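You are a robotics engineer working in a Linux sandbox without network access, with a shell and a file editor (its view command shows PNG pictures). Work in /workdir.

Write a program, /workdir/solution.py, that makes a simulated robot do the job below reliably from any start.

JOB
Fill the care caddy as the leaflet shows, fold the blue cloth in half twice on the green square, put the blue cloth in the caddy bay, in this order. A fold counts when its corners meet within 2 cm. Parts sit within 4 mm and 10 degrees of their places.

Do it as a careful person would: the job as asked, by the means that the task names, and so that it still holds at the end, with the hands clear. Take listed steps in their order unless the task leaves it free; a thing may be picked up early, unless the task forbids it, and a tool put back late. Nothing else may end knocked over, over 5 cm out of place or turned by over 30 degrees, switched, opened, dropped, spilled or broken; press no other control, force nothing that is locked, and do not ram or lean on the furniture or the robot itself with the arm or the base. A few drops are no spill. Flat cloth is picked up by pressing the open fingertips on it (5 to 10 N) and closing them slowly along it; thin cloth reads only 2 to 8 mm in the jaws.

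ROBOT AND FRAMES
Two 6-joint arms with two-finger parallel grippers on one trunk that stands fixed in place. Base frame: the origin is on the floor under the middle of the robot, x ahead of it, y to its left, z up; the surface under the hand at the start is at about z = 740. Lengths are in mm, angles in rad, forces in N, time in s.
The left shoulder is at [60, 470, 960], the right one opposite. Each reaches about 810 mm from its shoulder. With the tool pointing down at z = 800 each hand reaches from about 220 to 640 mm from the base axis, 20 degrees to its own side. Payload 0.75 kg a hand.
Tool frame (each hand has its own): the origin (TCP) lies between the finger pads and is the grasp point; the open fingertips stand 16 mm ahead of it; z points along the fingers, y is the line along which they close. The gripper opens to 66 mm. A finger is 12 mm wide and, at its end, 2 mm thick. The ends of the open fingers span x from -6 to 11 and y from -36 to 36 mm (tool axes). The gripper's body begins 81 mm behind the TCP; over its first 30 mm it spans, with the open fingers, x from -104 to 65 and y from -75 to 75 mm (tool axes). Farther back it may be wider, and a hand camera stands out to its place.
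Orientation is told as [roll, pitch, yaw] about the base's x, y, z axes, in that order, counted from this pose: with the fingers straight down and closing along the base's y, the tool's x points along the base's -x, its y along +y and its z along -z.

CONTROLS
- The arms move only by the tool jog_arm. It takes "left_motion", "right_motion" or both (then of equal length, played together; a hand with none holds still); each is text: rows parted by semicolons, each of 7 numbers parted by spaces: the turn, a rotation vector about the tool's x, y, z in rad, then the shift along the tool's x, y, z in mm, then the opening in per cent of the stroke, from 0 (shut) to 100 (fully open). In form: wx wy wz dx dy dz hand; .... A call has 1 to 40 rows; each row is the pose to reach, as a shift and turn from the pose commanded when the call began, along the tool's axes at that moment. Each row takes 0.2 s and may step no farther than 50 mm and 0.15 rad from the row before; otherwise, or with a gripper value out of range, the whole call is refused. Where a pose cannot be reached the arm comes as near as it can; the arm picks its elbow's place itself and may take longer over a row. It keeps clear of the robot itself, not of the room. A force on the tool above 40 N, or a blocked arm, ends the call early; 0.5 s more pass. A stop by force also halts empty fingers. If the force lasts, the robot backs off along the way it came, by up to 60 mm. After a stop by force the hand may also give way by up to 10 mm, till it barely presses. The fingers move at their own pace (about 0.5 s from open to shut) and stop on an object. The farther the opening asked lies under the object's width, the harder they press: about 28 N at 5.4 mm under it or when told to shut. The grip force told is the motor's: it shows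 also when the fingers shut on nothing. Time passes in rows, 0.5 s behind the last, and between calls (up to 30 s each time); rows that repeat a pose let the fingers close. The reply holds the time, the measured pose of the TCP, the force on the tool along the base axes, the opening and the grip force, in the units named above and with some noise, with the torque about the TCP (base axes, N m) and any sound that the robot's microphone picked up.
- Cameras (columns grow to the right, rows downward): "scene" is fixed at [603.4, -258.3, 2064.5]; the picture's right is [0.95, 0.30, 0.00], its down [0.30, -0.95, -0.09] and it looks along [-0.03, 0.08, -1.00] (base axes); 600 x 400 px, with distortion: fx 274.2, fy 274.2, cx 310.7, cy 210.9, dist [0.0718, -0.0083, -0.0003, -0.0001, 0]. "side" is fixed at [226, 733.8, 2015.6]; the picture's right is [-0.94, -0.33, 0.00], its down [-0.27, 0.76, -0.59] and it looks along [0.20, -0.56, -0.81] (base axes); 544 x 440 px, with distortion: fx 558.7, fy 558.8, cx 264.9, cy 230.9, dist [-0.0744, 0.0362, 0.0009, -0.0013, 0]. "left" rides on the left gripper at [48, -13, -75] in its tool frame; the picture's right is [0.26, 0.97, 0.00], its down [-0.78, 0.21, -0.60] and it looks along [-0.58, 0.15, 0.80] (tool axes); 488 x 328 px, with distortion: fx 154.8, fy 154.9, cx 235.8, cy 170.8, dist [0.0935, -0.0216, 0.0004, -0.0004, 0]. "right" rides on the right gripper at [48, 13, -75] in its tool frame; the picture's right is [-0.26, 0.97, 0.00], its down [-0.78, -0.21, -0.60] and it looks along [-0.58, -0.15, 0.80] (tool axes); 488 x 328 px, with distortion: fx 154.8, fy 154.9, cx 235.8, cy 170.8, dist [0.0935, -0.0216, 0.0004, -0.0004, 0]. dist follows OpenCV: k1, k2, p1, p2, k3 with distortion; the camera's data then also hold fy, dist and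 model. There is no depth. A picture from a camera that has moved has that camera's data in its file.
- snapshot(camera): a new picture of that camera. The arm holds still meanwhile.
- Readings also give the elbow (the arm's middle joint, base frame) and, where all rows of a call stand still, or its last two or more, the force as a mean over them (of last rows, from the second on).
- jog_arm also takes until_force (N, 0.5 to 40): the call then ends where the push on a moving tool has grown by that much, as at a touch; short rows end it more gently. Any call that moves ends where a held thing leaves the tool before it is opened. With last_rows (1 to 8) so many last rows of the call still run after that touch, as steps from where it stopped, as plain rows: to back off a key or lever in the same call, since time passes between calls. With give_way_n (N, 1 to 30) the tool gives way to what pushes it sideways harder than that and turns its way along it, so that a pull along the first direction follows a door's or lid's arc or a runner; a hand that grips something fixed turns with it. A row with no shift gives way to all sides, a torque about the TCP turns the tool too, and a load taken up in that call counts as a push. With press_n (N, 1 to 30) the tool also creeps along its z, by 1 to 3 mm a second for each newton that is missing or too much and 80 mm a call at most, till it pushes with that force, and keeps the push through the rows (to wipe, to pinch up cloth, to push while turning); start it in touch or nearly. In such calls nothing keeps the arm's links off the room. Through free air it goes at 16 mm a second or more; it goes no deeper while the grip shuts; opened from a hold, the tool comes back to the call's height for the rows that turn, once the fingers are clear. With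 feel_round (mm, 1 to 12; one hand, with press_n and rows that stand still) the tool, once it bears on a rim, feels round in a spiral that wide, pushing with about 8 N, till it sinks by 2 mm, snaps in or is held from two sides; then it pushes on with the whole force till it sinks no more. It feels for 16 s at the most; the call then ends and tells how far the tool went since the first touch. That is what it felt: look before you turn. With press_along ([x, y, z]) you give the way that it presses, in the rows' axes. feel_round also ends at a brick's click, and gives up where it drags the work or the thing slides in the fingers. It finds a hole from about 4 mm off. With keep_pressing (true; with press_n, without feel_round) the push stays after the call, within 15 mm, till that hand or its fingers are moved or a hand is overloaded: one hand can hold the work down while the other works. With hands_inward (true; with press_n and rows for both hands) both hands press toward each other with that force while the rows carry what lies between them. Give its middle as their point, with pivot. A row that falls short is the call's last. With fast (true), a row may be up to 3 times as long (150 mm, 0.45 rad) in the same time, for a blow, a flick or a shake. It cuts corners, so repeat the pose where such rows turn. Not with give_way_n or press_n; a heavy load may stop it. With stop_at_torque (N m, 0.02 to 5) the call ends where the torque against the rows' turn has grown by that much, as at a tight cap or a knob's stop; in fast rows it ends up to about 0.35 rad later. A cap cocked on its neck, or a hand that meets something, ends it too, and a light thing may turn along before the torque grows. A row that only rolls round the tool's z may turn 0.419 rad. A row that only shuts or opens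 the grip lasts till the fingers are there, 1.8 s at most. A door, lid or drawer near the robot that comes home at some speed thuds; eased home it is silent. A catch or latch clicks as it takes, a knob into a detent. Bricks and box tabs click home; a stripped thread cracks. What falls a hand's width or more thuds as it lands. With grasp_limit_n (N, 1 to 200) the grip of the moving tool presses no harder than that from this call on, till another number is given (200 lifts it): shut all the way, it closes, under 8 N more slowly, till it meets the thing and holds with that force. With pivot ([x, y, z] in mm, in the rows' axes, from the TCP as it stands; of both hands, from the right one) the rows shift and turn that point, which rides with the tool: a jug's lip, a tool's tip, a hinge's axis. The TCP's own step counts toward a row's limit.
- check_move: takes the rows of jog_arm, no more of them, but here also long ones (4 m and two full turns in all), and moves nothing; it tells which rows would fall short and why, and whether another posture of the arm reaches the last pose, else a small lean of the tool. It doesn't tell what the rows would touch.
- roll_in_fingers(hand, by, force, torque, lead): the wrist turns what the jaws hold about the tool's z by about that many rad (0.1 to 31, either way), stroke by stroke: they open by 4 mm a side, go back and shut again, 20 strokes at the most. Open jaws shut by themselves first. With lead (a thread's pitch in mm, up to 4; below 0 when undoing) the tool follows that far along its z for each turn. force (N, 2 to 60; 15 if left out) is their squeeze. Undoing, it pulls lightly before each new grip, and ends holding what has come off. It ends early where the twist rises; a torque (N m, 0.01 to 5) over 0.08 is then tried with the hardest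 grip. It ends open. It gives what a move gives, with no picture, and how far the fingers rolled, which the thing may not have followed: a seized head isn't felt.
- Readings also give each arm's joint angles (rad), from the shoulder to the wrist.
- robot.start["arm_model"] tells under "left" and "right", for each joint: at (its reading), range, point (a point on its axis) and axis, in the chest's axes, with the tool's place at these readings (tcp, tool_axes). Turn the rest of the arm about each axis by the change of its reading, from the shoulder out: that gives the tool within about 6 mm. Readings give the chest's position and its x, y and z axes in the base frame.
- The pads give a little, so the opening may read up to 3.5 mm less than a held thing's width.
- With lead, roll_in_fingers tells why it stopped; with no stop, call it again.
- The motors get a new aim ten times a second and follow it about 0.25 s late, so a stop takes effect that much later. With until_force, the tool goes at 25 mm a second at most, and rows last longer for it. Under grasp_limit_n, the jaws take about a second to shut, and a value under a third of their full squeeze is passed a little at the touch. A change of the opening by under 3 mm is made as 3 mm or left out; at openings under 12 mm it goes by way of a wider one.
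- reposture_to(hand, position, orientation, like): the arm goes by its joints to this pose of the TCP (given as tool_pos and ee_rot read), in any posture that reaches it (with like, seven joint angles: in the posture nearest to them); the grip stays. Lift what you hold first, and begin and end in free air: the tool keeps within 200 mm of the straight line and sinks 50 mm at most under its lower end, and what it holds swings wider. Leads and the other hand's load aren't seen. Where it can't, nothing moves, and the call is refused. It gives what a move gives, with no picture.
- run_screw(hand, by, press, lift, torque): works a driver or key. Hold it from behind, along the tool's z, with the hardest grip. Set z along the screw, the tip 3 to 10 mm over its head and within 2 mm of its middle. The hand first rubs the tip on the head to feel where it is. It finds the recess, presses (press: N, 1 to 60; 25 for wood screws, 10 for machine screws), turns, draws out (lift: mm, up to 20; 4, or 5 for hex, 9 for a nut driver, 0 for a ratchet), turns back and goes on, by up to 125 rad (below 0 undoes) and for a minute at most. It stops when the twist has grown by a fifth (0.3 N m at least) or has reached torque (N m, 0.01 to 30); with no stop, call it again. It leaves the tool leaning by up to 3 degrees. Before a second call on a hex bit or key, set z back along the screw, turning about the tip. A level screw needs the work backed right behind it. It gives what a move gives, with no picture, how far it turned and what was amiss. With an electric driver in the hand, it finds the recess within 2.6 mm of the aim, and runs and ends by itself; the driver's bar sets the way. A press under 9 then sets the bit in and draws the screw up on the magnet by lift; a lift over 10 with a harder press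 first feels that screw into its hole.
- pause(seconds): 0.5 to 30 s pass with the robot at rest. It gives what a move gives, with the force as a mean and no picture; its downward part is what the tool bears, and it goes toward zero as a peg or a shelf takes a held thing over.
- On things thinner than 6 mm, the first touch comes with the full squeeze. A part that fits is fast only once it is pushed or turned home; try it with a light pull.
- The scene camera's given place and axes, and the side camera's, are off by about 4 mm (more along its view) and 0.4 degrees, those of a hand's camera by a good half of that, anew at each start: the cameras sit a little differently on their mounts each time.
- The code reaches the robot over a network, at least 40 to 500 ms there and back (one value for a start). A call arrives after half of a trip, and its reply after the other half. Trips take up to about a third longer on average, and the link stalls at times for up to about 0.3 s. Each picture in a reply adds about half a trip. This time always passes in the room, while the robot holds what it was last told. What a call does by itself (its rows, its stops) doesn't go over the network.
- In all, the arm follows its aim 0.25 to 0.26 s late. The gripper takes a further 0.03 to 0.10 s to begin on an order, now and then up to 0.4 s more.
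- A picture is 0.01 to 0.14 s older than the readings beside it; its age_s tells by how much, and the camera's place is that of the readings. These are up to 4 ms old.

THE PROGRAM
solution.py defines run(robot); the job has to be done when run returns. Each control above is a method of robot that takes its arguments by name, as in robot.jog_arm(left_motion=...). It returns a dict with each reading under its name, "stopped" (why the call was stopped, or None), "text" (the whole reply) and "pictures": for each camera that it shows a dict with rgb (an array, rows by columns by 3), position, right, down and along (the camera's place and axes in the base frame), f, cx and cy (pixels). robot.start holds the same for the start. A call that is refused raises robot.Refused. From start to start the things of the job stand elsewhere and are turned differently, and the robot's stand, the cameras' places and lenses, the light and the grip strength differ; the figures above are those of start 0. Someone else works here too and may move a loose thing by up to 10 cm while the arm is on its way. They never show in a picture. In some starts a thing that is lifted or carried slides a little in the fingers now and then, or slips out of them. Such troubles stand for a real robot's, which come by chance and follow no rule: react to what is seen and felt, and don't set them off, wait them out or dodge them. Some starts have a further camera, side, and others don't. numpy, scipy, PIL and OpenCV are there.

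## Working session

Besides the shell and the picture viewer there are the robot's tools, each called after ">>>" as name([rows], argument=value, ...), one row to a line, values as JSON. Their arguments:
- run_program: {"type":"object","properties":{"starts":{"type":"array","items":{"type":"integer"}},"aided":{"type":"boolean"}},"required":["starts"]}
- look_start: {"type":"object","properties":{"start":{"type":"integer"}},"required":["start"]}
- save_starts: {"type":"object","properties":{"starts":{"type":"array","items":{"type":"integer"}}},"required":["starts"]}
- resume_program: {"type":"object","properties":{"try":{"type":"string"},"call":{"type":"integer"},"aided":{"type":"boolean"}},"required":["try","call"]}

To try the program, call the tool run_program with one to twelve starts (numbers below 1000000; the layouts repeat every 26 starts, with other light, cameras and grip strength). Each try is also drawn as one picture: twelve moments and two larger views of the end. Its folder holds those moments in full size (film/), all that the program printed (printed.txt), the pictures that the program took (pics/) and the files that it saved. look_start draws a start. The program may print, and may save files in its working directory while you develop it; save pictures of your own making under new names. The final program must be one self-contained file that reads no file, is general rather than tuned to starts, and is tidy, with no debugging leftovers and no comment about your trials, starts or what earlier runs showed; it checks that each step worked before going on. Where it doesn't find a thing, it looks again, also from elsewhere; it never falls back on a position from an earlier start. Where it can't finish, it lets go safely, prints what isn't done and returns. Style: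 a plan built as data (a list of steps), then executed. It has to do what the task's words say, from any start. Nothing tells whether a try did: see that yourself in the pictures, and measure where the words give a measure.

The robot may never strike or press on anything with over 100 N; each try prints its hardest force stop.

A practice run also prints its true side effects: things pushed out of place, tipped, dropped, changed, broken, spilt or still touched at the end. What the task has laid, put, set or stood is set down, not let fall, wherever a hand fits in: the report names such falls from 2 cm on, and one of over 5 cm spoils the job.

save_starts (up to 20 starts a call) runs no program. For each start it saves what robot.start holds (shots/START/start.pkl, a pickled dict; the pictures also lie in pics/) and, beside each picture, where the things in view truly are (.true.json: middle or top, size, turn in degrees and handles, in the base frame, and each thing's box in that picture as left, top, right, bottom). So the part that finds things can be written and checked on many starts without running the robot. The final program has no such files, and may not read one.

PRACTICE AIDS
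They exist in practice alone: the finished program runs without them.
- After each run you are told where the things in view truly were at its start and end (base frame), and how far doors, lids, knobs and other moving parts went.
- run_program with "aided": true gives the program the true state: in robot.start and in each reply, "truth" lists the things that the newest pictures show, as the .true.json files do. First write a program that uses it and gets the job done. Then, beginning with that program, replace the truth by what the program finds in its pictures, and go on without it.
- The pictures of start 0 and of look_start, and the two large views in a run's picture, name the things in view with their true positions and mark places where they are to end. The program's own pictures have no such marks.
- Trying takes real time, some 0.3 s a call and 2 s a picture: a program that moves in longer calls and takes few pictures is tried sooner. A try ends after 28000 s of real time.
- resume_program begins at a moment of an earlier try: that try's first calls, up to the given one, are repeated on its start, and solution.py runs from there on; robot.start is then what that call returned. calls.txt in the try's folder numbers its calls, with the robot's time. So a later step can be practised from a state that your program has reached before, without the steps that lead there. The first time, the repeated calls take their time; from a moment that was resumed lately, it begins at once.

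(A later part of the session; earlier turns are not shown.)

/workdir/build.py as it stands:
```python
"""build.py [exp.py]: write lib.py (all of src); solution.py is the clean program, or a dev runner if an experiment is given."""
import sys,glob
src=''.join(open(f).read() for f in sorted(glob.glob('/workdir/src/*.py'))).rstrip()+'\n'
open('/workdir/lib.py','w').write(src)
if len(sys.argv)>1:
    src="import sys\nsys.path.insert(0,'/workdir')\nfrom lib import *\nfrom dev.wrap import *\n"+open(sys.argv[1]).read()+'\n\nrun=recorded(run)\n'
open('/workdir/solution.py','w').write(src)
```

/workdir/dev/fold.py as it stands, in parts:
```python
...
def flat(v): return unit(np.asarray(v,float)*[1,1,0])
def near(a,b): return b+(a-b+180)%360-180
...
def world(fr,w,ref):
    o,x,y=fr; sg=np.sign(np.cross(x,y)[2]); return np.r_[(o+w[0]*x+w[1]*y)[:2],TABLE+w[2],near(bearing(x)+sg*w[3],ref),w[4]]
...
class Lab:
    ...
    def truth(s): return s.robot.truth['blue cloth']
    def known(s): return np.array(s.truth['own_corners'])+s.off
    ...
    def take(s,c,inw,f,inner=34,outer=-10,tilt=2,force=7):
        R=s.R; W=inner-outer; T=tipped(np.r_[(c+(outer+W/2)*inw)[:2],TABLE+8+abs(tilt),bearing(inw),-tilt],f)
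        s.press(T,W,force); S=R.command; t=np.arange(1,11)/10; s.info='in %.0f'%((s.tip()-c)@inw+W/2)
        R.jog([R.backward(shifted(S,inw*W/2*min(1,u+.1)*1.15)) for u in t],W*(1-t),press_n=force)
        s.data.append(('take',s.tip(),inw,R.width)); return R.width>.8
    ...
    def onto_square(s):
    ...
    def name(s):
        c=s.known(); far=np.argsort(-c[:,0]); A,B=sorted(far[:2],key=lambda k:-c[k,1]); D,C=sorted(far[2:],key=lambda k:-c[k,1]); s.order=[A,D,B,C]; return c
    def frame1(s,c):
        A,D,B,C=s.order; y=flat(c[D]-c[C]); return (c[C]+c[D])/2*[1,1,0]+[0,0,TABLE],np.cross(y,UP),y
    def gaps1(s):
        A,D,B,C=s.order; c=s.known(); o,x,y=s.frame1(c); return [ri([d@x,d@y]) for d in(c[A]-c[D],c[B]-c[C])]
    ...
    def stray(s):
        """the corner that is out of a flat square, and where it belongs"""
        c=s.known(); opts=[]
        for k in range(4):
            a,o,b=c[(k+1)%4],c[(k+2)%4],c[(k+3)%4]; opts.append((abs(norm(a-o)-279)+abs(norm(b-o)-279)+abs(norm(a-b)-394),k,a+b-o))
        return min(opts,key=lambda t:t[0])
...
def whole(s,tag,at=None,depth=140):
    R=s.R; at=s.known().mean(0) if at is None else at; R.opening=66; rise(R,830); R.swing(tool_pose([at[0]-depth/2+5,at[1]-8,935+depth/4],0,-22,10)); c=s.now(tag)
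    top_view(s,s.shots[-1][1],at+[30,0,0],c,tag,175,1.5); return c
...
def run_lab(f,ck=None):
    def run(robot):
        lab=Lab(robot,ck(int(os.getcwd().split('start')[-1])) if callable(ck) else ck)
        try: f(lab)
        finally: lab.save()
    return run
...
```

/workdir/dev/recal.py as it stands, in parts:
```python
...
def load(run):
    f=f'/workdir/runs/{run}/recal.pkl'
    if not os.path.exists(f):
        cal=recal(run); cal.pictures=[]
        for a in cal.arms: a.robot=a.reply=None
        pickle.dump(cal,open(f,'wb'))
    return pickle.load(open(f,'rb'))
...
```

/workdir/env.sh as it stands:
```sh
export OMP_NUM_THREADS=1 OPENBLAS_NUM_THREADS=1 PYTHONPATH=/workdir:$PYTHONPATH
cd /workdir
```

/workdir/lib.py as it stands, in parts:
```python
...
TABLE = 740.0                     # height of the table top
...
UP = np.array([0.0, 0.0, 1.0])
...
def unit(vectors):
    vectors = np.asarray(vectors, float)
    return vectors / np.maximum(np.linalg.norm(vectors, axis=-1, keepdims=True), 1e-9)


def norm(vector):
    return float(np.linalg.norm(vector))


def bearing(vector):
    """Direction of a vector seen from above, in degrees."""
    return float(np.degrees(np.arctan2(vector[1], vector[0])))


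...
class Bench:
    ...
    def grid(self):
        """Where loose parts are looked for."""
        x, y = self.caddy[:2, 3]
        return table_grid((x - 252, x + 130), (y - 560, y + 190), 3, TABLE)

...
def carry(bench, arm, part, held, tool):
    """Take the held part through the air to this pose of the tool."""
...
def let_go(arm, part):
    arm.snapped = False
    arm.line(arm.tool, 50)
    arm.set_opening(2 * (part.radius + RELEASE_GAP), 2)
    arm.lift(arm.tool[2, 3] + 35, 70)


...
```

>>> run_program(starts=[1,5,7,18,19,44], aided=true)

```text
start 1: the program ran to its end; ended at 282 s after 112 calls; force stops 0; side effects: none; picture: runs/052_start1/film.png
truly, at the start (base frame, mm): grease tub middle [318.0, 280.0, 764.0], turned 23.0 degrees; oil bottle middle [314.0, 113.0, 785.0], turned -151.0 degrees; red nozzle brush middle [277.0, -146.0, 793.0], turned -61.0 degrees; yellow nozzle brush middle [325.0, -76.0, 793.0], turned -124.0 degrees; purple nozzle brush middle [327.0, 33.0, 793.0], turned -76.0 degrees; grease tub lid middle [275.0, 195.0, 746.0], turned 81.0 degrees; oil bottle cap middle [294.0, -17.0, 749.0], turned 88.0 degrees; blue cloth middle [452.0, -188.0, 741.0], its own corners [[265.0, -106.0, 741.0], [363.0, -365.0, 741.0], [630.0, -271.0, 741.0], [529.0, -8.0, 743.0]], 100% lying open; green square top [527.0, -515.0, 740.0], turned 90.0 degrees; caddy bay top [462.0, 100.0, 744.0], turned 90.0 degrees; care caddy middle [462.0, 155.0, 750.0], turned -90.0 degrees
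truly, at the end (base frame, mm): grease tub middle [318.0, 280.0, 764.0], turned 23.0 degrees; oil bottle middle [314.0, 113.0, 785.0], turned -151.0 degrees; red nozzle brush middle [277.0, -146.0, 793.0], turned -61.0 degrees; yellow nozzle brush middle [325.0, -76.0, 793.0], turned -124.0 degrees; purple nozzle brush middle [327.0, 33.0, 793.0], turned -76.0 degrees; grease tub lid middle [275.0, 195.0, 746.0], turned 81.0 degrees; oil bottle cap middle [294.0, -17.0, 749.0], turned 88.0 degrees; blue cloth middle [397.0, -484.0, 748.0], its own corners [[343.0, -359.0, 741.0], [356.0, -630.0, 741.0], [298.0, -534.0, 750.0], [340.0, -371.0, 741.0]], 46% lying open; green square top [527.0, -515.0, 740.0], turned 90.0 degrees; caddy bay top [462.0, 100.0, 744.0], turned 90.0 degrees; seal tin middle [422.0, 717.0, 750.0], turned -78.0 degrees; fuse carton middle [512.0, 713.0, 750.0], turned -96.0 degrees; care caddy middle [462.0, 155.0, 750.0], turned -90.0 degrees; white spares box right front ear middle [430.0, 820.0, 741.0], turned to -0.0 degrees (shut 90.0, open 0.0)
truly, parts that move: white spares box right front ear turns from 90 (shut) to 0 (open) degrees: -0 at the start, -0 to -0 on the way, -0 at the end
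calibrated on 17 pictures; 84% of the left camera's edges fit, 75% of the right camera's edges fit
cBh [53, 4, 6] in 35 w 2.8 bottom [58, -25, 3] [52, -32] [50, -39] held [1, -2, 4] tip [20, 22, 25] -> [-58, 12, 11]
cAh [-12, 4, 1] in 36 w 2.4 bottom [9, 3, 1] [9, 3] [9, 3] held [-2, 0, -2] tip [15, 15, 25] -> [-4, 12, 1]
calls 112 wall 325 cpu 7

start 5: the program ran to its end; ended at 347 s after 152 calls; force stops 0; side effects: none; picture: runs/052_start5/film.png
truly, at the start (base frame, mm): grease tub middle [310.0, 216.0, 764.0], turned 100.0 degrees; oil bottle middle [394.0, -87.0, 785.0], turned 147.0 degrees; red nozzle brush middle [308.0, -87.0, 793.0], turned -75.0 degrees; yellow nozzle brush middle [391.0, -194.0, 793.0], turned -64.0 degrees; purple nozzle brush middle [361.0, 33.0, 793.0], turned -57.0 degrees; grease tub lid middle [294.0, 75.0, 746.0], turned 90.0 degrees; oil bottle cap middle [338.0, -228.0, 749.0], turned 133.0 degrees; blue cloth middle [576.0, -182.0, 741.0], its own corners [[425.0, -46.0, 751.0], [438.0, -324.0, 741.0], [720.0, -314.0, 741.0], [704.0, -33.0, 743.0]], 100% lying open; green square top [577.0, -565.0, 740.0], turned 90.0 degrees; caddy bay top [512.0, 50.0, 744.0], turned 90.0 degrees; care caddy middle [512.0, 105.0, 750.0], turned -90.0 degrees
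truly, at the end (base frame, mm): grease tub middle [310.0, 216.0, 764.0], turned 100.0 degrees; oil bottle middle [394.0, -87.0, 785.0], turned 147.0 degrees; red nozzle brush middle [308.0, -87.0, 793.0], turned -75.0 degrees; yellow nozzle brush middle [391.0, -194.0, 793.0], turned -64.0 degrees; purple nozzle brush middle [361.0, 33.0, 793.0], turned -57.0 degrees; grease tub lid middle [294.0, 75.0, 746.0], turned 90.0 degrees; oil bottle cap middle [338.0, -228.0, 749.0], turned 133.0 degrees; blue cloth middle [409.0, -485.0, 747.0], its own corners [[380.0, -326.0, 741.0], [314.0, -583.0, 741.0], [311.0, -564.0, 741.0], [366.0, -401.0, 741.0]], 47% lying open; green square top [577.0, -565.0, 740.0], turned 90.0 degrees; caddy bay top [512.0, 50.0, 744.0], turned 90.0 degrees; seal tin middle [472.0, 667.0, 750.0], turned -78.0 degrees; fuse carton middle [562.0, 663.0, 750.0], turned -96.0 degrees; white spares box right front ear middle [480.0, 770.0, 741.0], turned to -0.0 degrees (shut 90.0, open 0.0); care caddy middle [512.0, 105.0, 750.0], turned -90.0 degrees; filter cartridge middle [652.0, 668.0, 750.0], turned -90.0 degrees
truly, parts that move: white spares box right front ear turns from 90 (shut) to 0 (open) degrees: -0 at the start, -0 to -0 on the way, -0 at the end
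calibrated on 17 pictures; 89% of the left camera's edges fit, 67% of the right camera's edges fit
cBh [-20, 2, 1] in 35 w 2.1 bottom [-1, -3, 1] [-2, -3] [-2, -3] held [0, -1, -2] tip [15, 17, 26] -> [-15, 0, 2]
cAh [-3, 59, 1] EMPTY
cBl [-15, 0, 3] in 33 w 2.1 bottom [1, 4, 1] [2, 3] [2, 3] held [2, -2, -3] tip [15, 18, 27] -> [-20, 11, 1]
cAh [-5, 55, 1] in 34 w 2.5 bottom [31, -3, 1] [30, -3] [30, -3] held [-1, 2, -4] tip [17, 13, 26] -> [26, 5, 2]
cBh [-19, 56, 1] in 36 w 3.8 bottom [2, -1, 1] [1, -2] [-1, -3] held [1, -1, -2] tip [16, 18, 25] -> [-8, 18, 1]
calls 152 wall 439 cpu 8

start 7: the program ran to its end; ended at 201 s after 82 calls; force stops 0; side effects: wiper is still touched; picture: runs/052_start7/film.png
truly, at the start (base frame, mm): grease tub middle [356.0, 228.0, 764.0], turned 39.0 degrees; oil bottle middle [407.0, 60.0, 785.0], turned 23.0 degrees; red nozzle brush middle [392.0, -102.0, 793.0], turned -92.0 degrees; yellow nozzle brush middle [427.0, -226.0, 793.0], turned -94.0 degrees; purple nozzle brush middle [388.0, -36.0, 793.0], turned -79.0 degrees; grease tub lid middle [385.0, 130.0, 746.0], turned -162.0 degrees; oil bottle cap middle [409.0, -152.0, 749.0], turned 113.0 degrees; blue cloth middle [618.0, -195.0, 741.0], its own corners [[468.0, -53.0, 741.0], [476.0, -334.0, 741.0], [759.0, -332.0, 741.0], [752.0, -51.0, 743.0]], 100% lying open; green square top [627.0, -565.0, 740.0], turned 90.0 degrees; caddy bay top [562.0, 50.0, 744.0], turned 90.0 degrees; care caddy middle [562.0, 105.0, 750.0], turned -90.0 degrees
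truly, at the end (base frame, mm): grease tub middle [356.0, 228.0, 764.0], turned 39.0 degrees; oil bottle middle [407.0, 60.0, 785.0], turned 23.0 degrees; red nozzle brush middle [392.0, -102.0, 793.0], turned -92.0 degrees; yellow nozzle brush middle [427.0, -226.0, 793.0], turned -94.0 degrees; purple nozzle brush middle [388.0, -36.0, 793.0], turned -79.0 degrees; grease tub lid middle [385.0, 130.0, 746.0], turned -162.0 degrees; oil bottle cap middle [409.0, -152.0, 749.0], turned 113.0 degrees; blue cloth middle [414.0, -463.0, 742.0], its own corners [[361.0, -319.0, 741.0], [352.0, -598.0, 741.0], [327.0, -593.0, 741.0], [361.0, -317.0, 743.0]], 57% lying open; green square top [627.0, -565.0, 740.0], turned 90.0 degrees; caddy bay top [562.0, 50.0, 744.0], turned 90.0 degrees; seal tin middle [522.0, 667.0, 750.0], turned -78.0 degrees; fuse carton middle [612.0, 663.0, 750.0], turned -96.0 degrees
truly, parts that move: white spares box right front ear turns from 90 (shut) to 0 (open) degrees: -0 at the start, -0 to -0 on the way, -0 at the end
calibrated on 17 pictures; 88% of the left camera's edges fit, 78% of the right camera's edges fit
Traceback (most recent call last):
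  File "/workdir/dev/wrap.py", line 35, in g
  File "/workdir/dev/fold.py", line 154, in run
  File "solution.py", line 21, in main
  File "/workdir/dev/fold.py", line 146, in relay
  File "/workdir/dev/fold.py", line 139, in pinch
  File "/workdir/lib.py", line 213, in jog
  File "/workdir/dev/wrap.py", line 10, in call
Refused: row 8 steps farther than a row can; nothing moved
calls 81 wall 206 cpu 7

start 18: the program ran to its end; ended at 384 s after 158 calls; force stops 0; side effects: none; picture: runs/052_start18/film.png
truly, at the start (base frame, mm): grease tub middle [316.0, 222.0, 764.0], turned -99.0 degrees; oil bottle middle [379.0, -41.0, 785.0], turned 152.0 degrees; red nozzle brush middle [286.0, -123.0, 793.0], turned -121.0 degrees; yellow nozzle brush middle [343.0, -230.0, 793.0], turned -63.0 degrees; purple nozzle brush middle [282.0, -62.0, 793.0], turned -103.0 degrees; grease tub lid middle [363.0, 36.0, 746.0], turned 99.0 degrees; oil bottle cap middle [374.0, 186.0, 749.0], turned 131.0 degrees; blue cloth middle [495.0, -223.0, 741.0], its own corners [[364.0, -64.0, 741.0], [336.0, -344.0, 741.0], [618.0, -376.0, 741.0], [645.0, -97.0, 743.0]], 100% lying open; green square top [577.0, -565.0, 740.0], turned 90.0 degrees; caddy bay top [512.0, 50.0, 744.0], turned 90.0 degrees; care caddy middle [512.0, 105.0, 750.0], turned -90.0 degrees
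truly, at the end (base frame, mm): grease tub middle [316.0, 222.0, 764.0], turned -99.0 degrees; oil bottle middle [379.0, -41.0, 785.0], turned 152.0 degrees; red nozzle brush middle [286.0, -123.0, 793.0], turned -121.0 degrees; yellow nozzle brush middle [343.0, -230.0, 793.0], turned -63.0 degrees; purple nozzle brush middle [282.0, -62.0, 793.0], turned -103.0 degrees; grease tub lid middle [363.0, 36.0, 746.0], turned 99.0 degrees; oil bottle cap middle [374.0, 186.0, 749.0], turned 131.0 degrees; blue cloth middle [343.0, -439.0, 746.0], its own corners [[223.0, -326.0, 738.0], [321.0, -581.0, 741.0], [301.0, -556.0, 759.0], [260.0, -372.0, 750.0]], 49% lying open; green square top [577.0, -565.0, 740.0], turned 90.0 degrees; caddy bay top [512.0, 50.0, 744.0], turned 90.0 degrees; seal tin middle [472.0, 667.0, 750.0], turned -78.0 degrees; fuse carton middle [562.0, 663.0, 750.0], turned -96.0 degrees; white spares box right front ear middle [480.0, 770.0, 741.0], turned to -0.0 degrees (shut 90.0, open 0.0); care caddy middle [512.0, 105.0, 750.0], turned -90.0 degrees; filter cartridge middle [652.0, 668.0, 750.0], turned -90.0 degrees
truly, parts that move: white spares box right front ear turns from 90 (shut) to 0 (open) degrees: -0 at the start, -0 to -0 on the way, -0 at the end
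calibrated on 17 pictures; 86% of the left camera's edges fit, 71% of the right camera's edges fit
cBh [-40, 3, 1] in 34 w 2.0 bottom [3, -3, 1] [2, -4] [2, -4] held [-5, 2, 17] tip [15, 17, 27] -> [-8, 13, 25]
cAh [0, 57, 1] in 36 w 2.8 bottom [-4, 3, 1] [-27, 3] [-56, 7] held [1, 1, -1] tip [39, 23, 24] -> [26, 10, 3]
cBh [-17, 57, 6] in 35 w 4.5 bottom [-6, 2, 1] [-6, 1] [-6, 1] held [-5, 1, 14] tip [15, 16, 26] -> [1, 28, 12]
cAh [18, 49, 3] in 35 w 2.5 bottom [-13, 1, 1] [-44, 4] [-49, 4] held [2, -1, 1] tip [41, 25, 25] -> [26, 14, 8]
cBh [-2, 40, 2] in 34 w 2.8 bottom [-3, 3, 1] [-4, 1] [-4, 1] held [-9, 5, 14] tip [15, 17, 25] -> [-10, 31, 19]
calls 158 wall 491 cpu 8

start 19: the program ran to its end; ended at 186 s after 73 calls; force stops 0; side effects: wiper is still touched; picture: runs/052_start19/film.png
truly, at the start (base frame, mm): grease tub middle [412.0, 183.0, 764.0], turned -90.0 degrees; oil bottle middle [428.0, -117.0, 785.0], turned -178.0 degrees; red nozzle brush middle [384.0, -166.0, 793.0], turned -93.0 degrees; yellow nozzle brush middle [333.0, -296.0, 793.0], turned -54.0 degrees; purple nozzle brush middle [458.0, -160.0, 793.0], turned -97.0 degrees; grease tub lid middle [377.0, -13.0, 746.0], turned -131.0 degrees; oil bottle cap middle [388.0, -297.0, 749.0], turned -44.0 degrees; blue cloth middle [571.0, -283.0, 741.0], its own corners [[485.0, -97.0, 741.0], [387.0, -355.0, 741.0], [649.0, -462.0, 741.0], [748.0, -199.0, 743.0]], 100% lying open; green square top [627.0, -615.0, 740.0], turned 90.0 degrees; caddy bay top [562.0, 0.0, 744.0], turned 90.0 degrees; care caddy middle [562.0, 55.0, 750.0], turned -90.0 degrees
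truly, at the end (base frame, mm): grease tub middle [412.0, 183.0, 764.0], turned -90.0 degrees; oil bottle middle [428.0, -117.0, 785.0], turned -178.0 degrees; red nozzle brush middle [384.0, -166.0, 793.0], turned -93.0 degrees; yellow nozzle brush middle [334.0, -295.0, 793.0], turned -54.0 degrees; purple nozzle brush middle [458.0, -160.0, 793.0], turned -97.0 degrees; grease tub lid middle [377.0, -13.0, 746.0], turned -131.0 degrees; oil bottle cap middle [355.0, -318.0, 749.0], turned 32.0 degrees; blue cloth middle [418.0, -458.0, 743.0], its own corners [[373.0, -311.0, 741.0], [345.0, -591.0, 741.0], [319.0, -574.0, 741.0], [383.0, -306.0, 741.0]], 56% lying open; green square top [627.0, -615.0, 740.0], turned 90.0 degrees; caddy bay top [562.0, 0.0, 744.0], turned 90.0 degrees; seal tin middle [522.0, 617.0, 750.0], turned -78.0 degrees; fuse carton middle [612.0, 613.0, 750.0], turned -96.0 degrees; white spares box right front ear middle [530.0, 720.0, 741.0], turned to -0.0 degrees (shut 90.0, open 0.0); white spares box right side middle [622.0, 720.0, 741.0], turned to -0.0 degrees (shut 90.0, open 0.0)
truly, parts that move: white spares box right front ear turns from 90 (shut) to 0 (open) degrees: -0 at the start, -0 to -0 on the way, -0 at the end; white spares box right side turns from 90 (shut) to 0 (open) degrees: -0 at the start, -0 to -0 on the way, -0 at the end
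calibrated on 17 pictures; 88% of the left camera's edges fit, 86% of the right camera's edges fit
Traceback (most recent call last):
  File "/workdir/dev/wrap.py", line 35, in g
  File "/workdir/dev/fold.py", line 154, in run
  File "solution.py", line 21, in main
  File "/workdir/dev/fold.py", line 146, in relay
  File "/workdir/dev/fold.py", line 139, in pinch
  File "/workdir/lib.py", line 213, in jog
  File "/workdir/dev/wrap.py", line 10, in call
Refused: row 8 steps farther than a row can; nothing moved
calls 72 wall 198 cpu 7

start 44: the program ran to its end; ended at 304 s after 117 calls; force stops 0; side effects: none; picture: runs/052_start44/film.png
truly, at the start (base frame, mm): grease tub middle [316.0, 222.0, 764.0], turned -99.0 degrees; oil bottle middle [379.0, -41.0, 785.0], turned 152.0 degrees; red nozzle brush middle [286.0, -123.0, 793.0], turned -121.0 degrees; yellow nozzle brush middle [343.0, -230.0, 793.0], turned -63.0 degrees; purple nozzle brush middle [282.0, -62.0, 793.0], turned -103.0 degrees; grease tub lid middle [363.0, 36.0, 746.0], turned 99.0 degrees; oil bottle cap middle [374.0, 186.0, 749.0], turned 131.0 degrees; blue cloth middle [495.0, -223.0, 741.0], its own corners [[364.0, -64.0, 741.0], [336.0, -344.0, 741.0], [618.0, -376.0, 741.0], [645.0, -97.0, 743.0]], 100% lying open; green square top [577.0, -565.0, 740.0], turned 90.0 degrees; caddy bay top [512.0, 50.0, 744.0], turned 90.0 degrees; care caddy middle [512.0, 105.0, 750.0], turned -90.0 degrees
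truly, at the end (base frame, mm): grease tub middle [316.0, 222.0, 764.0], turned -99.0 degrees; oil bottle middle [379.0, -41.0, 785.0], turned 152.0 degrees; red nozzle brush middle [286.0, -123.0, 793.0], turned -121.0 degrees; yellow nozzle brush middle [343.0, -230.0, 793.0], turned -63.0 degrees; purple nozzle brush middle [282.0, -62.0, 793.0], turned -103.0 degrees; grease tub lid middle [363.0, 36.0, 746.0], turned 99.0 degrees; oil bottle cap middle [374.0, 186.0, 749.0], turned 131.0 degrees; blue cloth middle [365.0, -447.0, 747.0], its own corners [[267.0, -311.0, 741.0], [322.0, -581.0, 741.0], [308.0, -563.0, 741.0], [295.0, -377.0, 743.0]], 48% lying open; green square top [577.0, -565.0, 740.0], turned 90.0 degrees; caddy bay top [512.0, 50.0, 744.0], turned 90.0 degrees; seal tin middle [472.0, 667.0, 750.0], turned -78.0 degrees; fuse carton middle [562.0, 663.0, 750.0], turned -96.0 degrees; care caddy middle [512.0, 105.0, 750.0], turned -90.0 degrees; filter cartridge middle [652.0, 668.0, 750.0], turned -90.0 degrees
truly, parts that move: white spares box right front ear turns from 90 (shut) to 0 (open) degrees: -0 at the start, -0 to -0 on the way, -0 at the end
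calibrated on 17 pictures; 88% of the left camera's edges fit, 72% of the right camera's edges fit
cBh [-32, 11, 1] in 36 w 1.8 bottom [0, -2, 1] [0, -2] [0, -2] held [0, -2, -1] tip [16, 17, 26] -> [-13, 27, 1]
cAh [-10, 64, 1] in 37 w 2.0 bottom [-3, -3, 1] [-24, -7] [-48, -8] held [1, 1, -1] tip [33, 25, 22] -> [31, 26, 2]
cBh [-6, 60, 2] in 36 w 2.2 bottom [-1, 0, 1] [-1, -2] [-2, -3] held [0, -2, -1] tip [15, 18, 27] -> [-10, 20, 1]
calls 117 wall 345 cpu 8
```

```bash
cd /workdir; . ./env.sh; for s in 1 5 7 18 19 44; do echo "== $s"; grep -e ' one' -e 'end \[' -e tip.*held -e now runs/052_start$s/full.txt | cut -c1-150|head -4; done; python -c "
from dev.fold import *
ims=[]
for r in (5,18,44):
    S=[t[2] for t in pickle.load(open(f'runs/052_start{r}/shots.pkl','rb'))[0] if t[2] is not None and t[0].startswith(('c','whole'))]
    ims+=(S+[S[0]*0]*10)[:10]
grid(ims,5,sc=.9)"
```

```text
== 1
   one in 32 w 2.1 1.8 slack 28 high [[42, 107, 78], [8, 147, 1], [57, -140, 5], [3, -131, 1]]
    tip [22, 131, 19] held [[18, 132, 27], [12, 151, 1], [55, -126, 12], [1, -129, 1]]
    end [[6, 140, 21], [12, 151, 1], [54, -127, 6], [1, -129, 1]] top 25.0
== checkpoint 80 one
== 5
   one in 33 w 1.9 1.9 slack 28 high [[48, 111, 82], [5, 153, 1], [-18, -132, 1], [-3, -128, 1]]
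    tip [18, 136, 17] held [[20, 142, 31], [6, 156, 1], [-24, -123, 1], [-4, -126, 1]]
    end [[10, 153, 3], [6, 156, 1], [-24, -123, 1], [-4, -126, 1]] top 20.0
== checkpoint 70 one
== 7
   one in 32 w 2.5 1.9 slack 13 high [[46, 111, 78], [9, 146, 1], [-23, -130, 1], [2, -133, 1]]
    tip [21, 129, 16] held [[22, 133, 27], [10, 146, 1], [-24, -129, 1], [2, -133, 1]]
    end [[10, 148, 3], [10, 146, 1], [-24, -129, 1], [2, -133, 1]] top 18.0
== checkpoint 77 one
== 18
   one in 34 w 2.0 2.0 slack 28 high [[51, 113, 83], [12, 151, 1], [36, -140, 4], [-3, -130, 1]]
    tip [23, 133, 16] held [[28, 140, 31], [10, 153, 1], [-46, -119, 1], [-6, -125, 1]]
    end [[14, 152, 3], [11, 154, 1], [-46, -119, 1], [-6, -125, 1]] top 33.0
== checkpoint 70 one
== 19
   one in 35 w 2.0 2.0 slack 5 high [[50, 114, 82], [9, 148, 1], [-27, -114, 1], [0, -131, 1]]
    tip [23, 131, 17] held [[27, 139, 32], [4, 152, 1], [-27, -115, 1], [0, -129, 1]]
    end [[14, 158, 1], [4, 152, 1], [-27, -115, 1], [0, -129, 1]] top 19.0
== checkpoint 68 one
== 44
   one in 33 w 3.6 1.8 slack 28 high [[52, 109, 87], [15, 157, 1], [-30, -120, 1], [-2, -123, 1]]
    tip [28, 139, 16] held [[29, 145, 36], [14, 158, 1], [-34, -109, 1], [-3, -122, 1]]
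    end [[12, 165, 2], [14, 159, 1], [-34, -109, 1], [-3, -122, 1]] top 18.0
== checkpoint 68 one
```

View /workdir/v/a.png

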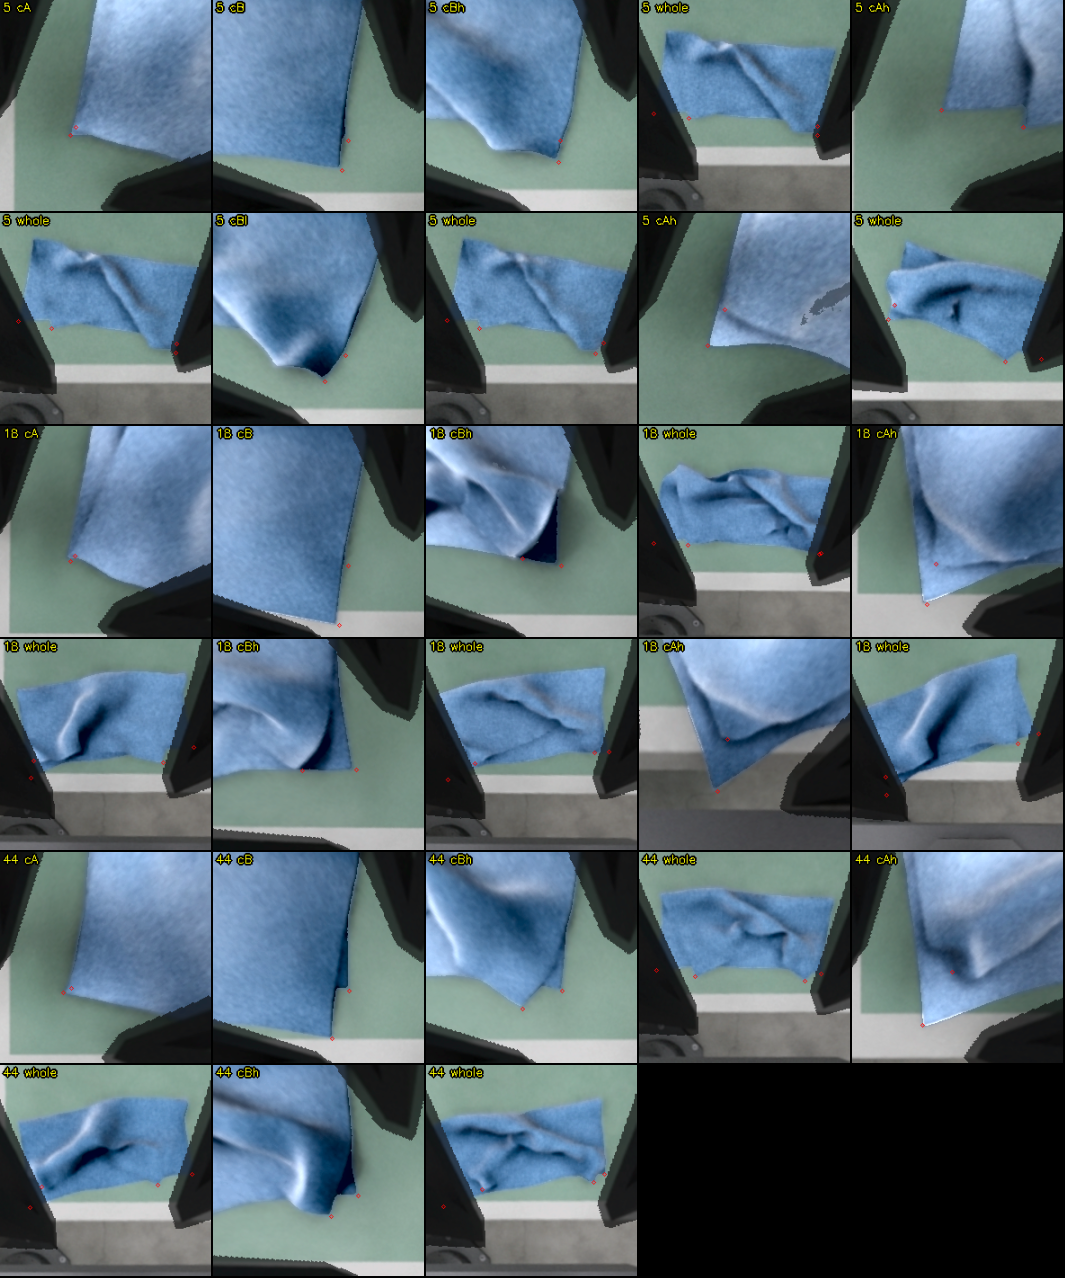

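```bash
cd /workdir; . ./env.sh; cat > exp/fold7.py <<'E'
from dev.fold import *
def first(s,back):
    R=s.R; c=s.name(); A,D,B,C=s.order; inw=flat(c[C]-c[A]); fr=s.frame1(c); f=0
    def st(tag):
        c=s.now(tag); o,x,y=fr=s.frame1(c); t=rel(fr,s.tip()); b=ri([(c[B]-c[C])@x,(c[B]-c[C])@y,c[B,2]-TABLE]); print('  ',tag,'tip',t,'A',ri([(c[A]-s.tip())@v for v in(x,y,UP)]),'B',b,'C',rel(fr0,c[C])[:2],'D',rel(fr0,c[D])[:2]); return fr,b,t
    def go(W,fr,speed):
        ws=[s.at]
        for w in W: ws.append(world(fr,w,ws[-1][3]))
        s.go(ws,f,speed); s.at=ws[-1]
    fr0=fr; s.at=np.r_[c[A]+34*inw,bearing(inw),-2]
    if not s.take(c[A],inw,f): s.let_go(40); return False
    print('   back',back,s.info,R.width)
    go([[137,-31,50,205,0],[-30+back,-28,84,195,0],[-8+back/2,38,122,170,0],[0,92,36,140,0]],fr,151); fr,b,t=st('p4'); y=92
    for k in range(6):
        if b[0]<4 or y>130: break
        y+=np.clip(b[0]/2.5,4,12); go([[0,y,30,140,0]],fr,80); fr,b,t=st('p4')
    go([[125,25,140,140,0]],fr,151); fr,b,t=st('p5'); z=140
    for k in range(3):
        if b[1]>-5: break
        z+=np.clip(-b[1]*1.2,10,18); go([[125,25,z,140,0]],fr,80); fr,b,t=st('p5')
    go([[43,106,67,140,0]],fr,151); fr,b,t=st('p6'); go([[15,123,17,130,15]],fr,85); fr,b,t=st('p7'); s.let_go(); whole(s,'one')
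    print('ONE back',back,s.gaps1(),s.truth['top_z']-TABLE); return True
def unfold(s):
    A,D,B,C=s.order; c=s.known(); o,x,y=s.frame1(c)
    s.carry(c[A],unit(x-y),s.frame1,[[143,-31,60,335,0],[295,-28,84,345,0],[285,38,122,370,0],[285,135,24,400,10]],'undo',151,track=False,tilt=1)
    for k in range(3):
        bad,j,home=s.stray(); c=s.known(); d=(home-c[j])*[1,1,0]; print('    stray %.0f %.0f'%(bad,norm(d)),s.truth['top_z']-TABLE,s.truth['lies_open'])
        if bad<40 and norm(d)<18 and s.truth['top_z']<TABLE+24: return True
        if bad>70 or norm(d)<18: return False
        n=unit(d); out=flat(home-c[(j+2)%4]); inw=-(out-2*(out@n)*n); fr=(c[j]*[1,1,0]+[0,0,TABLE],n,np.cross(UP,n)); L=norm(d); a=bearing(inw)-bearing(n); e=near(bearing(out)-bearing(n),a)
        s.carry(c[j],inw,lambda c:fr,[[L*.3,0,30+L*.35,a,0],[L*.7,0,30+L*.35,e,0],[L-10*np.cos(np.radians(e)),-10*np.sin(np.radians(e)),18,e,10]],'fix',110,track=False,tilt=1)
    return False
def main(s):
    for t in range(5):
        s.onto_square(); s.ck('flat')
        if not first(s,(0,20)[(t+s.start)%2]): continue
        s.ck('one')
        if t==4 or not unfold(s): break
run=run_lab(main)
E
python build.py exp/fold7.py
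```

```text
(no output)
```

>>> run_program(starts=[1,5,7,8,18,24], aided=true)

```text
start 1: the program ran to its end; ended at 226 s after 88 calls; force stops 0; side effects: none; picture: runs/053_start1/film.png
truly, at the start (base frame, mm): grease tub middle [318.0, 280.0, 764.0], turned 23.0 degrees; oil bottle middle [314.0, 113.0, 785.0], turned -151.0 degrees; red nozzle brush middle [277.0, -146.0, 793.0], turned -61.0 degrees; yellow nozzle brush middle [325.0, -76.0, 793.0], turned -124.0 degrees; purple nozzle brush middle [327.0, 33.0, 793.0], turned -76.0 degrees; grease tub lid middle [275.0, 195.0, 746.0], turned 81.0 degrees; oil bottle cap middle [294.0, -17.0, 749.0], turned 88.0 degrees; blue cloth middle [452.0, -188.0, 741.0], its own corners [[265.0, -106.0, 741.0], [363.0, -365.0, 741.0], [630.0, -271.0, 741.0], [529.0, -8.0, 743.0]], 100% lying open; green square top [527.0, -515.0, 740.0], turned 90.0 degrees; caddy bay top [462.0, 100.0, 744.0], turned 90.0 degrees; care caddy middle [462.0, 155.0, 750.0], turned -90.0 degrees
truly, at the end (base frame, mm): grease tub middle [318.0, 280.0, 764.0], turned 23.0 degrees; oil bottle middle [314.0, 113.0, 785.0], turned -151.0 degrees; red nozzle brush middle [277.0, -146.0, 793.0], turned -61.0 degrees; yellow nozzle brush middle [325.0, -76.0, 793.0], turned -124.0 degrees; purple nozzle brush middle [327.0, 33.0, 793.0], turned -76.0 degrees; grease tub lid middle [275.0, 195.0, 746.0], turned 81.0 degrees; oil bottle cap middle [294.0, -17.0, 749.0], turned 88.0 degrees; blue cloth middle [517.0, -439.0, 745.0], its own corners [[414.0, -300.0, 741.0], [400.0, -574.0, 741.0], [547.0, -573.0, 762.0], [605.0, -320.0, 764.0]], 66% lying open; green square top [527.0, -515.0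, 740.0], turned 90.0 degrees; caddy bay top [462.0, 100.0, 744.0], turned 90.0 degrees; seal tin middle [422.0, 717.0, 750.0], turned -78.0 degrees; care caddy middle [462.0, 155.0, 750.0], turned -90.0 degrees; fuse carton middle [512.0, 713.0, 750.0], turned -96.0 degrees; white spares box right front ear middle [430.0, 820.0, 741.0], turned to -0.0 degrees (shut 90.0, open 0.0)
truly, parts that move: white spares box right front ear turns from 90 (shut) to 0 (open) degrees: -0 at the start, -0 to -0 on the way, -0 at the end
calibrated on 17 pictures; 86% of the left camera's edges fit, 75% of the right camera's edges fit
ONE back 20 [[17, -5], [3, -1]] 17.0
calls 88 wall 226 cpu 7

start 5: the program ran to its end; ended at 273 s after 121 calls; force stops 1, the hardest at 40 N; side effects: none; picture: runs/053_start5/film.png
truly, at the start (base frame, mm): grease tub middle [310.0, 216.0, 764.0], turned 100.0 degrees; oil bottle middle [394.0, -87.0, 785.0], turned 147.0 degrees; red nozzle brush middle [308.0, -87.0, 793.0], turned -75.0 degrees; yellow nozzle brush middle [391.0, -194.0, 793.0], turned -64.0 degrees; purple nozzle brush middle [361.0, 33.0, 793.0], turned -57.0 degrees; grease tub lid middle [294.0, 75.0, 746.0], turned 90.0 degrees; oil bottle cap middle [338.0, -228.0, 749.0], turned 133.0 degrees; blue cloth middle [576.0, -182.0, 741.0], its own corners [[425.0, -46.0, 751.0], [438.0, -324.0, 741.0], [720.0, -314.0, 741.0], [704.0, -33.0, 743.0]], 100% lying open; green square top [577.0, -565.0, 740.0], turned 90.0 degrees; caddy bay top [512.0, 50.0, 744.0], turned 90.0 degrees; care caddy middle [512.0, 105.0, 750.0], turned -90.0 degrees
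truly, at the end (base frame, mm): grease tub middle [310.0, 216.0, 764.0], turned 100.0 degrees; oil bottle middle [394.0, -87.0, 785.0], turned 147.0 degrees; red nozzle brush middle [308.0, -87.0, 793.0], turned -75.0 degrees; yellow nozzle brush middle [391.0, -194.0, 793.0], turned -64.0 degrees; purple nozzle brush middle [361.0, 33.0, 793.0], turned -57.0 degrees; grease tub lid middle [294.0, 75.0, 746.0], turned 90.0 degrees; oil bottle cap middle [338.0, -228.0, 749.0], turned 133.0 degrees; blue cloth middle [539.0, -435.0, 741.0], its own corners [[402.0, -284.0, 741.0], [389.0, -566.0, 741.0], [672.0, -576.0, 742.0], [668.0, -304.0, 758.0]], 100% lying open; green square top [577.0, -565.0, 740.0], turned 90.0 degrees; caddy bay top [512.0, 50.0, 744.0], turned 90.0 degrees; seal tin middle [472.0, 667.0, 750.0], turned -78.0 degrees; fuse carton middle [562.0, 663.0, 750.0], turned -96.0 degrees; white spares box right front ear middle [480.0, 770.0, 741.0], turned to -0.0 degrees (shut 90.0, open 0.0); care caddy middle [512.0, 105.0, 750.0], turned -90.0 degrees; filter cartridge middle [652.0, 668.0, 750.0], turned -90.0 degrees
truly, parts that move: white spares box right front ear turns from 90 (shut) to 0 (open) degrees: -0 at the start, -0 to -0 on the way, -0 at the end
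calibrated on 17 pictures; 89% of the left camera's edges fit, 66% of the right camera's edges fit
ONE back 20 [[40, 0], [-1, 9]] 34.0
calls 121 wall 260 cpu 7

start 7: the program ran to its end; ended at 217 s after 91 calls; force stops 0; side effects: none; picture: runs/053_start7/film.png
truly, at the start (base frame, mm): grease tub middle [356.0, 228.0, 764.0], turned 39.0 degrees; oil bottle middle [407.0, 60.0, 785.0], turned 23.0 degrees; red nozzle brush middle [392.0, -102.0, 793.0], turned -92.0 degrees; yellow nozzle brush middle [427.0, -226.0, 793.0], turned -94.0 degrees; purple nozzle brush middle [388.0, -36.0, 793.0], turned -79.0 degrees; grease tub lid middle [385.0, 130.0, 746.0], turned -162.0 degrees; oil bottle cap middle [409.0, -152.0, 749.0], turned 113.0 degrees; blue cloth middle [618.0, -195.0, 741.0], its own corners [[468.0, -53.0, 741.0], [476.0, -334.0, 741.0], [759.0, -332.0, 741.0], [752.0, -51.0, 743.0]], 100% lying open; green square top [627.0, -565.0, 740.0], turned 90.0 degrees; caddy bay top [562.0, 50.0, 744.0], turned 90.0 degrees; care caddy middle [562.0, 105.0, 750.0], turned -90.0 degrees
truly, at the end (base frame, mm): grease tub middle [356.0, 228.0, 764.0], turned 39.0 degrees; oil bottle middle [407.0, 60.0, 785.0], turned 23.0 degrees; red nozzle brush middle [392.0, -102.0, 793.0], turned -92.0 degrees; yellow nozzle brush middle [427.0, -226.0, 793.0], turned -94.0 degrees; purple nozzle brush middle [388.0, -36.0, 793.0], turned -79.0 degrees; grease tub lid middle [385.0, 130.0, 746.0], turned -162.0 degrees; oil bottle cap middle [409.0, -152.0, 749.0], turned 113.0 degrees; blue cloth middle [558.0, -467.0, 744.0], its own corners [[487.0, -300.0, 741.0], [409.0, -565.0, 741.0], [517.0, -594.0, 750.0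], [711.0, -420.0, 756.0]], 74% lying open; green square top [627.0, -565.0, 740.0], turned 90.0 degrees; caddy bay top [562.0, 50.0, 744.0], turned 90.0 degrees; seal tin middle [522.0, 667.0, 750.0], turned -78.0 degrees; fuse carton middle [612.0, 663.0, 750.0], turned -96.0 degrees
truly, parts that move: white spares box right front ear turns from 90 (shut) to 0 (open) degrees: -0 at the start, -0 to -0 on the way, -0 at the end
calibrated on 17 pictures; 88% of the left camera's edges fit, 78% of the right camera's edges fit
ONE back 20 [[1, -27], [-12, 33]] 32.0
calls 91 wall 228 cpu 7

start 8: the program ran to its end; ended at 222 s after 81 calls; force stops 0; side effects: none; picture: runs/053_start8/film.png
truly, at the start (base frame, mm): grease tub middle [379.0, 282.0, 764.0], turned 115.0 degrees; oil bottle middle [372.0, -158.0, 785.0], turned 141.0 degrees; red nozzle brush middle [346.0, 0.0, 793.0], turned -84.0 degrees; yellow nozzle brush middle [412.0, -78.0, 793.0], turned -108.0 degrees; purple nozzle brush middle [459.0, -55.0, 793.0], turned -61.0 degrees; grease tub lid middle [375.0, 120.0, 746.0], turned 73.0 degrees; oil bottle cap middle [383.0, 200.0, 749.0], turned 123.0 degrees; blue cloth middle [621.0, -150.0, 741.0], its own corners [[481.0, 2.0, 741.0], [470.0, -280.0, 741.0], [753.0, -295.0, 741.0], [764.0, -15.0, 743.0]], 100% lying open; green square top [627.0, -515.0, 740.0], turned 90.0 degrees; caddy bay top [562.0, 100.0, 744.0], turned 90.0 degrees; care caddy middle [562.0, 155.0, 750.0], turned -90.0 degrees
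truly, at the end (base frame, mm): grease tub middle [379.0, 282.0, 764.0], turned 115.0 degrees; oil bottle middle [372.0, -158.0, 785.0], turned 141.0 degrees; red nozzle brush middle [346.0, 0.0, 793.0], turned -84.0 degrees; yellow nozzle brush middle [412.0, -78.0, 793.0], turned -108.0 degrees; purple nozzle brush middle [459.0, -55.0, 793.0], turned -61.0 degrees; grease tub lid middle [375.0, 120.0, 746.0], turned 73.0 degrees; oil bottle cap middle [383.0, 200.0, 749.0], turned 123.0 degrees; blue cloth middle [521.0, -396.0, 745.0], its own corners [[451.0, -232.0, 741.0], [385.0, -506.0, 741.0], [488.0, -510.0, 744.0], [549.0, -287.0, 742.0]], 64% lying open; green square top [627.0, -515.0, 740.0], turned 90.0 degrees; caddy bay top [562.0, 100.0, 744.0], turned 90.0 degrees; seal tin middle [522.0, 718.0, 750.0], turned -78.0 degrees; care caddy middle [562.0, 155.0, 750.0], turned -90.0 degrees; fuse carton middle [612.0, 713.0, 750.0], turned -96.0 degrees
calibrated on 17 pictures; 78% of the left camera's edges fit, 84% of the right camera's edges fit
ONE back 0 [[63, 2], [18, 9]] 33.0
calls 81 wall 227 cpu 7

start 18: the program ran to its end; ended at 249 s after 92 calls; force stops 2, the hardest at 40 N; side effects: none; picture: runs/053_start18/film.png
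truly, at the start (base frame, mm): grease tub middle [316.0, 222.0, 764.0], turned -99.0 degrees; oil bottle middle [379.0, -41.0, 785.0], turned 152.0 degrees; red nozzle brush middle [286.0, -123.0, 793.0], turned -121.0 degrees; yellow nozzle brush middle [343.0, -230.0, 793.0], turned -63.0 degrees; purple nozzle brush middle [282.0, -62.0, 793.0], turned -103.0 degrees; grease tub lid middle [363.0, 36.0, 746.0], turned 99.0 degrees; oil bottle cap middle [374.0, 186.0, 749.0], turned 131.0 degrees; blue cloth middle [495.0, -223.0, 741.0], its own corners [[364.0, -64.0, 741.0], [336.0, -344.0, 741.0], [618.0, -376.0, 741.0], [645.0, -97.0, 743.0]], 100% lying open; green square top [577.0, -565.0, 740.0], turned 90.0 degrees; caddy bay top [512.0, 50.0, 744.0], turned 90.0 degrees; care caddy middle [512.0, 105.0, 750.0], turned -90.0 degrees
truly, at the end (base frame, mm): grease tub middle [316.0, 222.0, 764.0], turned -99.0 degrees; oil bottle middle [379.0, -41.0, 785.0], turned 152.0 degrees; red nozzle brush middle [286.0, -123.0, 793.0], turned -121.0 degrees; yellow nozzle brush middle [343.0, -230.0, 793.0], turned -63.0 degrees; purple nozzle brush middle [282.0, -62.0, 793.0], turned -103.0 degrees; grease tub lid middle [363.0, 36.0, 746.0], turned 99.0 degrees; oil bottle cap middle [374.0, 186.0, 749.0], turned 131.0 degrees; blue cloth middle [597.0, -506.0, 749.0], its own corners [[438.0, -425.0, 741.0], [601.0, -643.0, 741.0], [636.0, -596.0, 779.0], [676.0, -375.0, 741.0]], 56% lying open; green square top [577.0, -565.0, 740.0], turned 90.0 degrees; caddy bay top [512.0, 50.0, 744.0], turned 90.0 degrees; seal tin middle [472.0, 667.0, 750.0], turned -78.0 degrees; fuse carton middle [562.0, 663.0, 750.0], turned -96.0 degrees; white spares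 box right front ear middle [480.0, 770.0, 741.0], turned to -0.0 degrees (shut 90.0, open 0.0); care caddy middle [512.0, 105.0, 750.0], turned -90.0 degrees; filter cartridge middle [652.0, 668.0, 750.0], turned -90.0 degrees
truly, parts that move: white spares box right front ear turns from 90 (shut) to 0 (open) degrees: -0 at the start, -0 to -0 on the way, -0 at the end
calibrated on 17 pictures; 85% of the left camera's edges fit, 72% of the right camera's edges fit
ONE back 0 [[-1, -17], [114, 20]] 31.0
calls 92 wall 263 cpu 7

start 24: the program ran to its end; ended at 207 s after 75 calls; force stops 0; side effects: none; picture: runs/053_start24/film.png
truly, at the start (base frame, mm): grease tub middle [373.0, 199.0, 764.0], turned 75.0 degrees; oil bottle middle [365.0, 24.0, 785.0], turned -178.0 degrees; red nozzle brush middle [331.0, -69.0, 793.0], turned -57.0 degrees; yellow nozzle brush middle [345.0, -159.0, 793.0], turned -97.0 degrees; purple nozzle brush middle [284.0, -88.0, 793.0], turned -58.0 degrees; grease tub lid middle [318.0, 100.0, 746.0], turned 104.0 degrees; oil bottle cap middle [329.0, -208.0, 749.0], turned 140.0 degrees; blue cloth middle [506.0, -219.0, 741.0], its own corners [[357.0, -76.0, 741.0], [363.0, -357.0, 741.0], [646.0, -356.0, 741.0], [641.0, -76.0, 743.0]], 100% lying open; green square top [577.0, -565.0, 740.0], turned 90.0 degrees; caddy bay top [512.0, 50.0, 744.0], turned 90.0 degrees; care caddy middle [512.0, 105.0, 750.0], turned -90.0 degrees; caddy leaflet middle [747.0, 32.0, 873.0], turned -91.0 degrees
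truly, at the end (base frame, mm): grease tub middle [373.0, 199.0, 764.0], turned 75.0 degrees; oil bottle middle [365.0, 24.0, 785.0], turned -178.0 degrees; red nozzle brush middle [331.0, -69.0, 793.0], turned -57.0 degrees; yellow nozzle brush middle [345.0, -159.0, 793.0], turned -97.0 degrees; purple nozzle brush middle [284.0, -88.0, 793.0], turned -58.0 degrees; grease tub lid middle [318.0, 100.0, 746.0], turned 104.0 degrees; oil bottle cap middle [329.0, -210.0, 749.0], turned -82.0 degrees; blue cloth middle [517.0, -423.0, 746.0], its own corners [[406.0, -290.0, 741.0], [414.0, -566.0, 741.0], [453.0, -485.0, 742.0], [623.0, -313.0, 762.0]], 64% lying open; green square top [577.0, -565.0, 740.0], turned 90.0 degrees; caddy bay top [512.0, 50.0, 744.0], turned 90.0 degrees; seal tin middle [472.0, 667.0, 750.0], turned -78.0 degrees; fuse carton middle [562.0, 663.0, 750.0], turned -96.0 degrees; care caddy middle [512.0, 105.0, 750.0], turned -90.0 degrees
truly, parts that move: white spares box right front ear turns from 90 (shut) to 0 (open) degrees: -0 at the start, -0 to -0 on the way, -0 at the end
calibrated on 17 pictures; 89% of the left camera's edges fit, 73% of the right camera's edges fit
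ONE back 0 [[5, -29], [-8, 3]] 38.0
calls 75 wall 217 cpu 7
```

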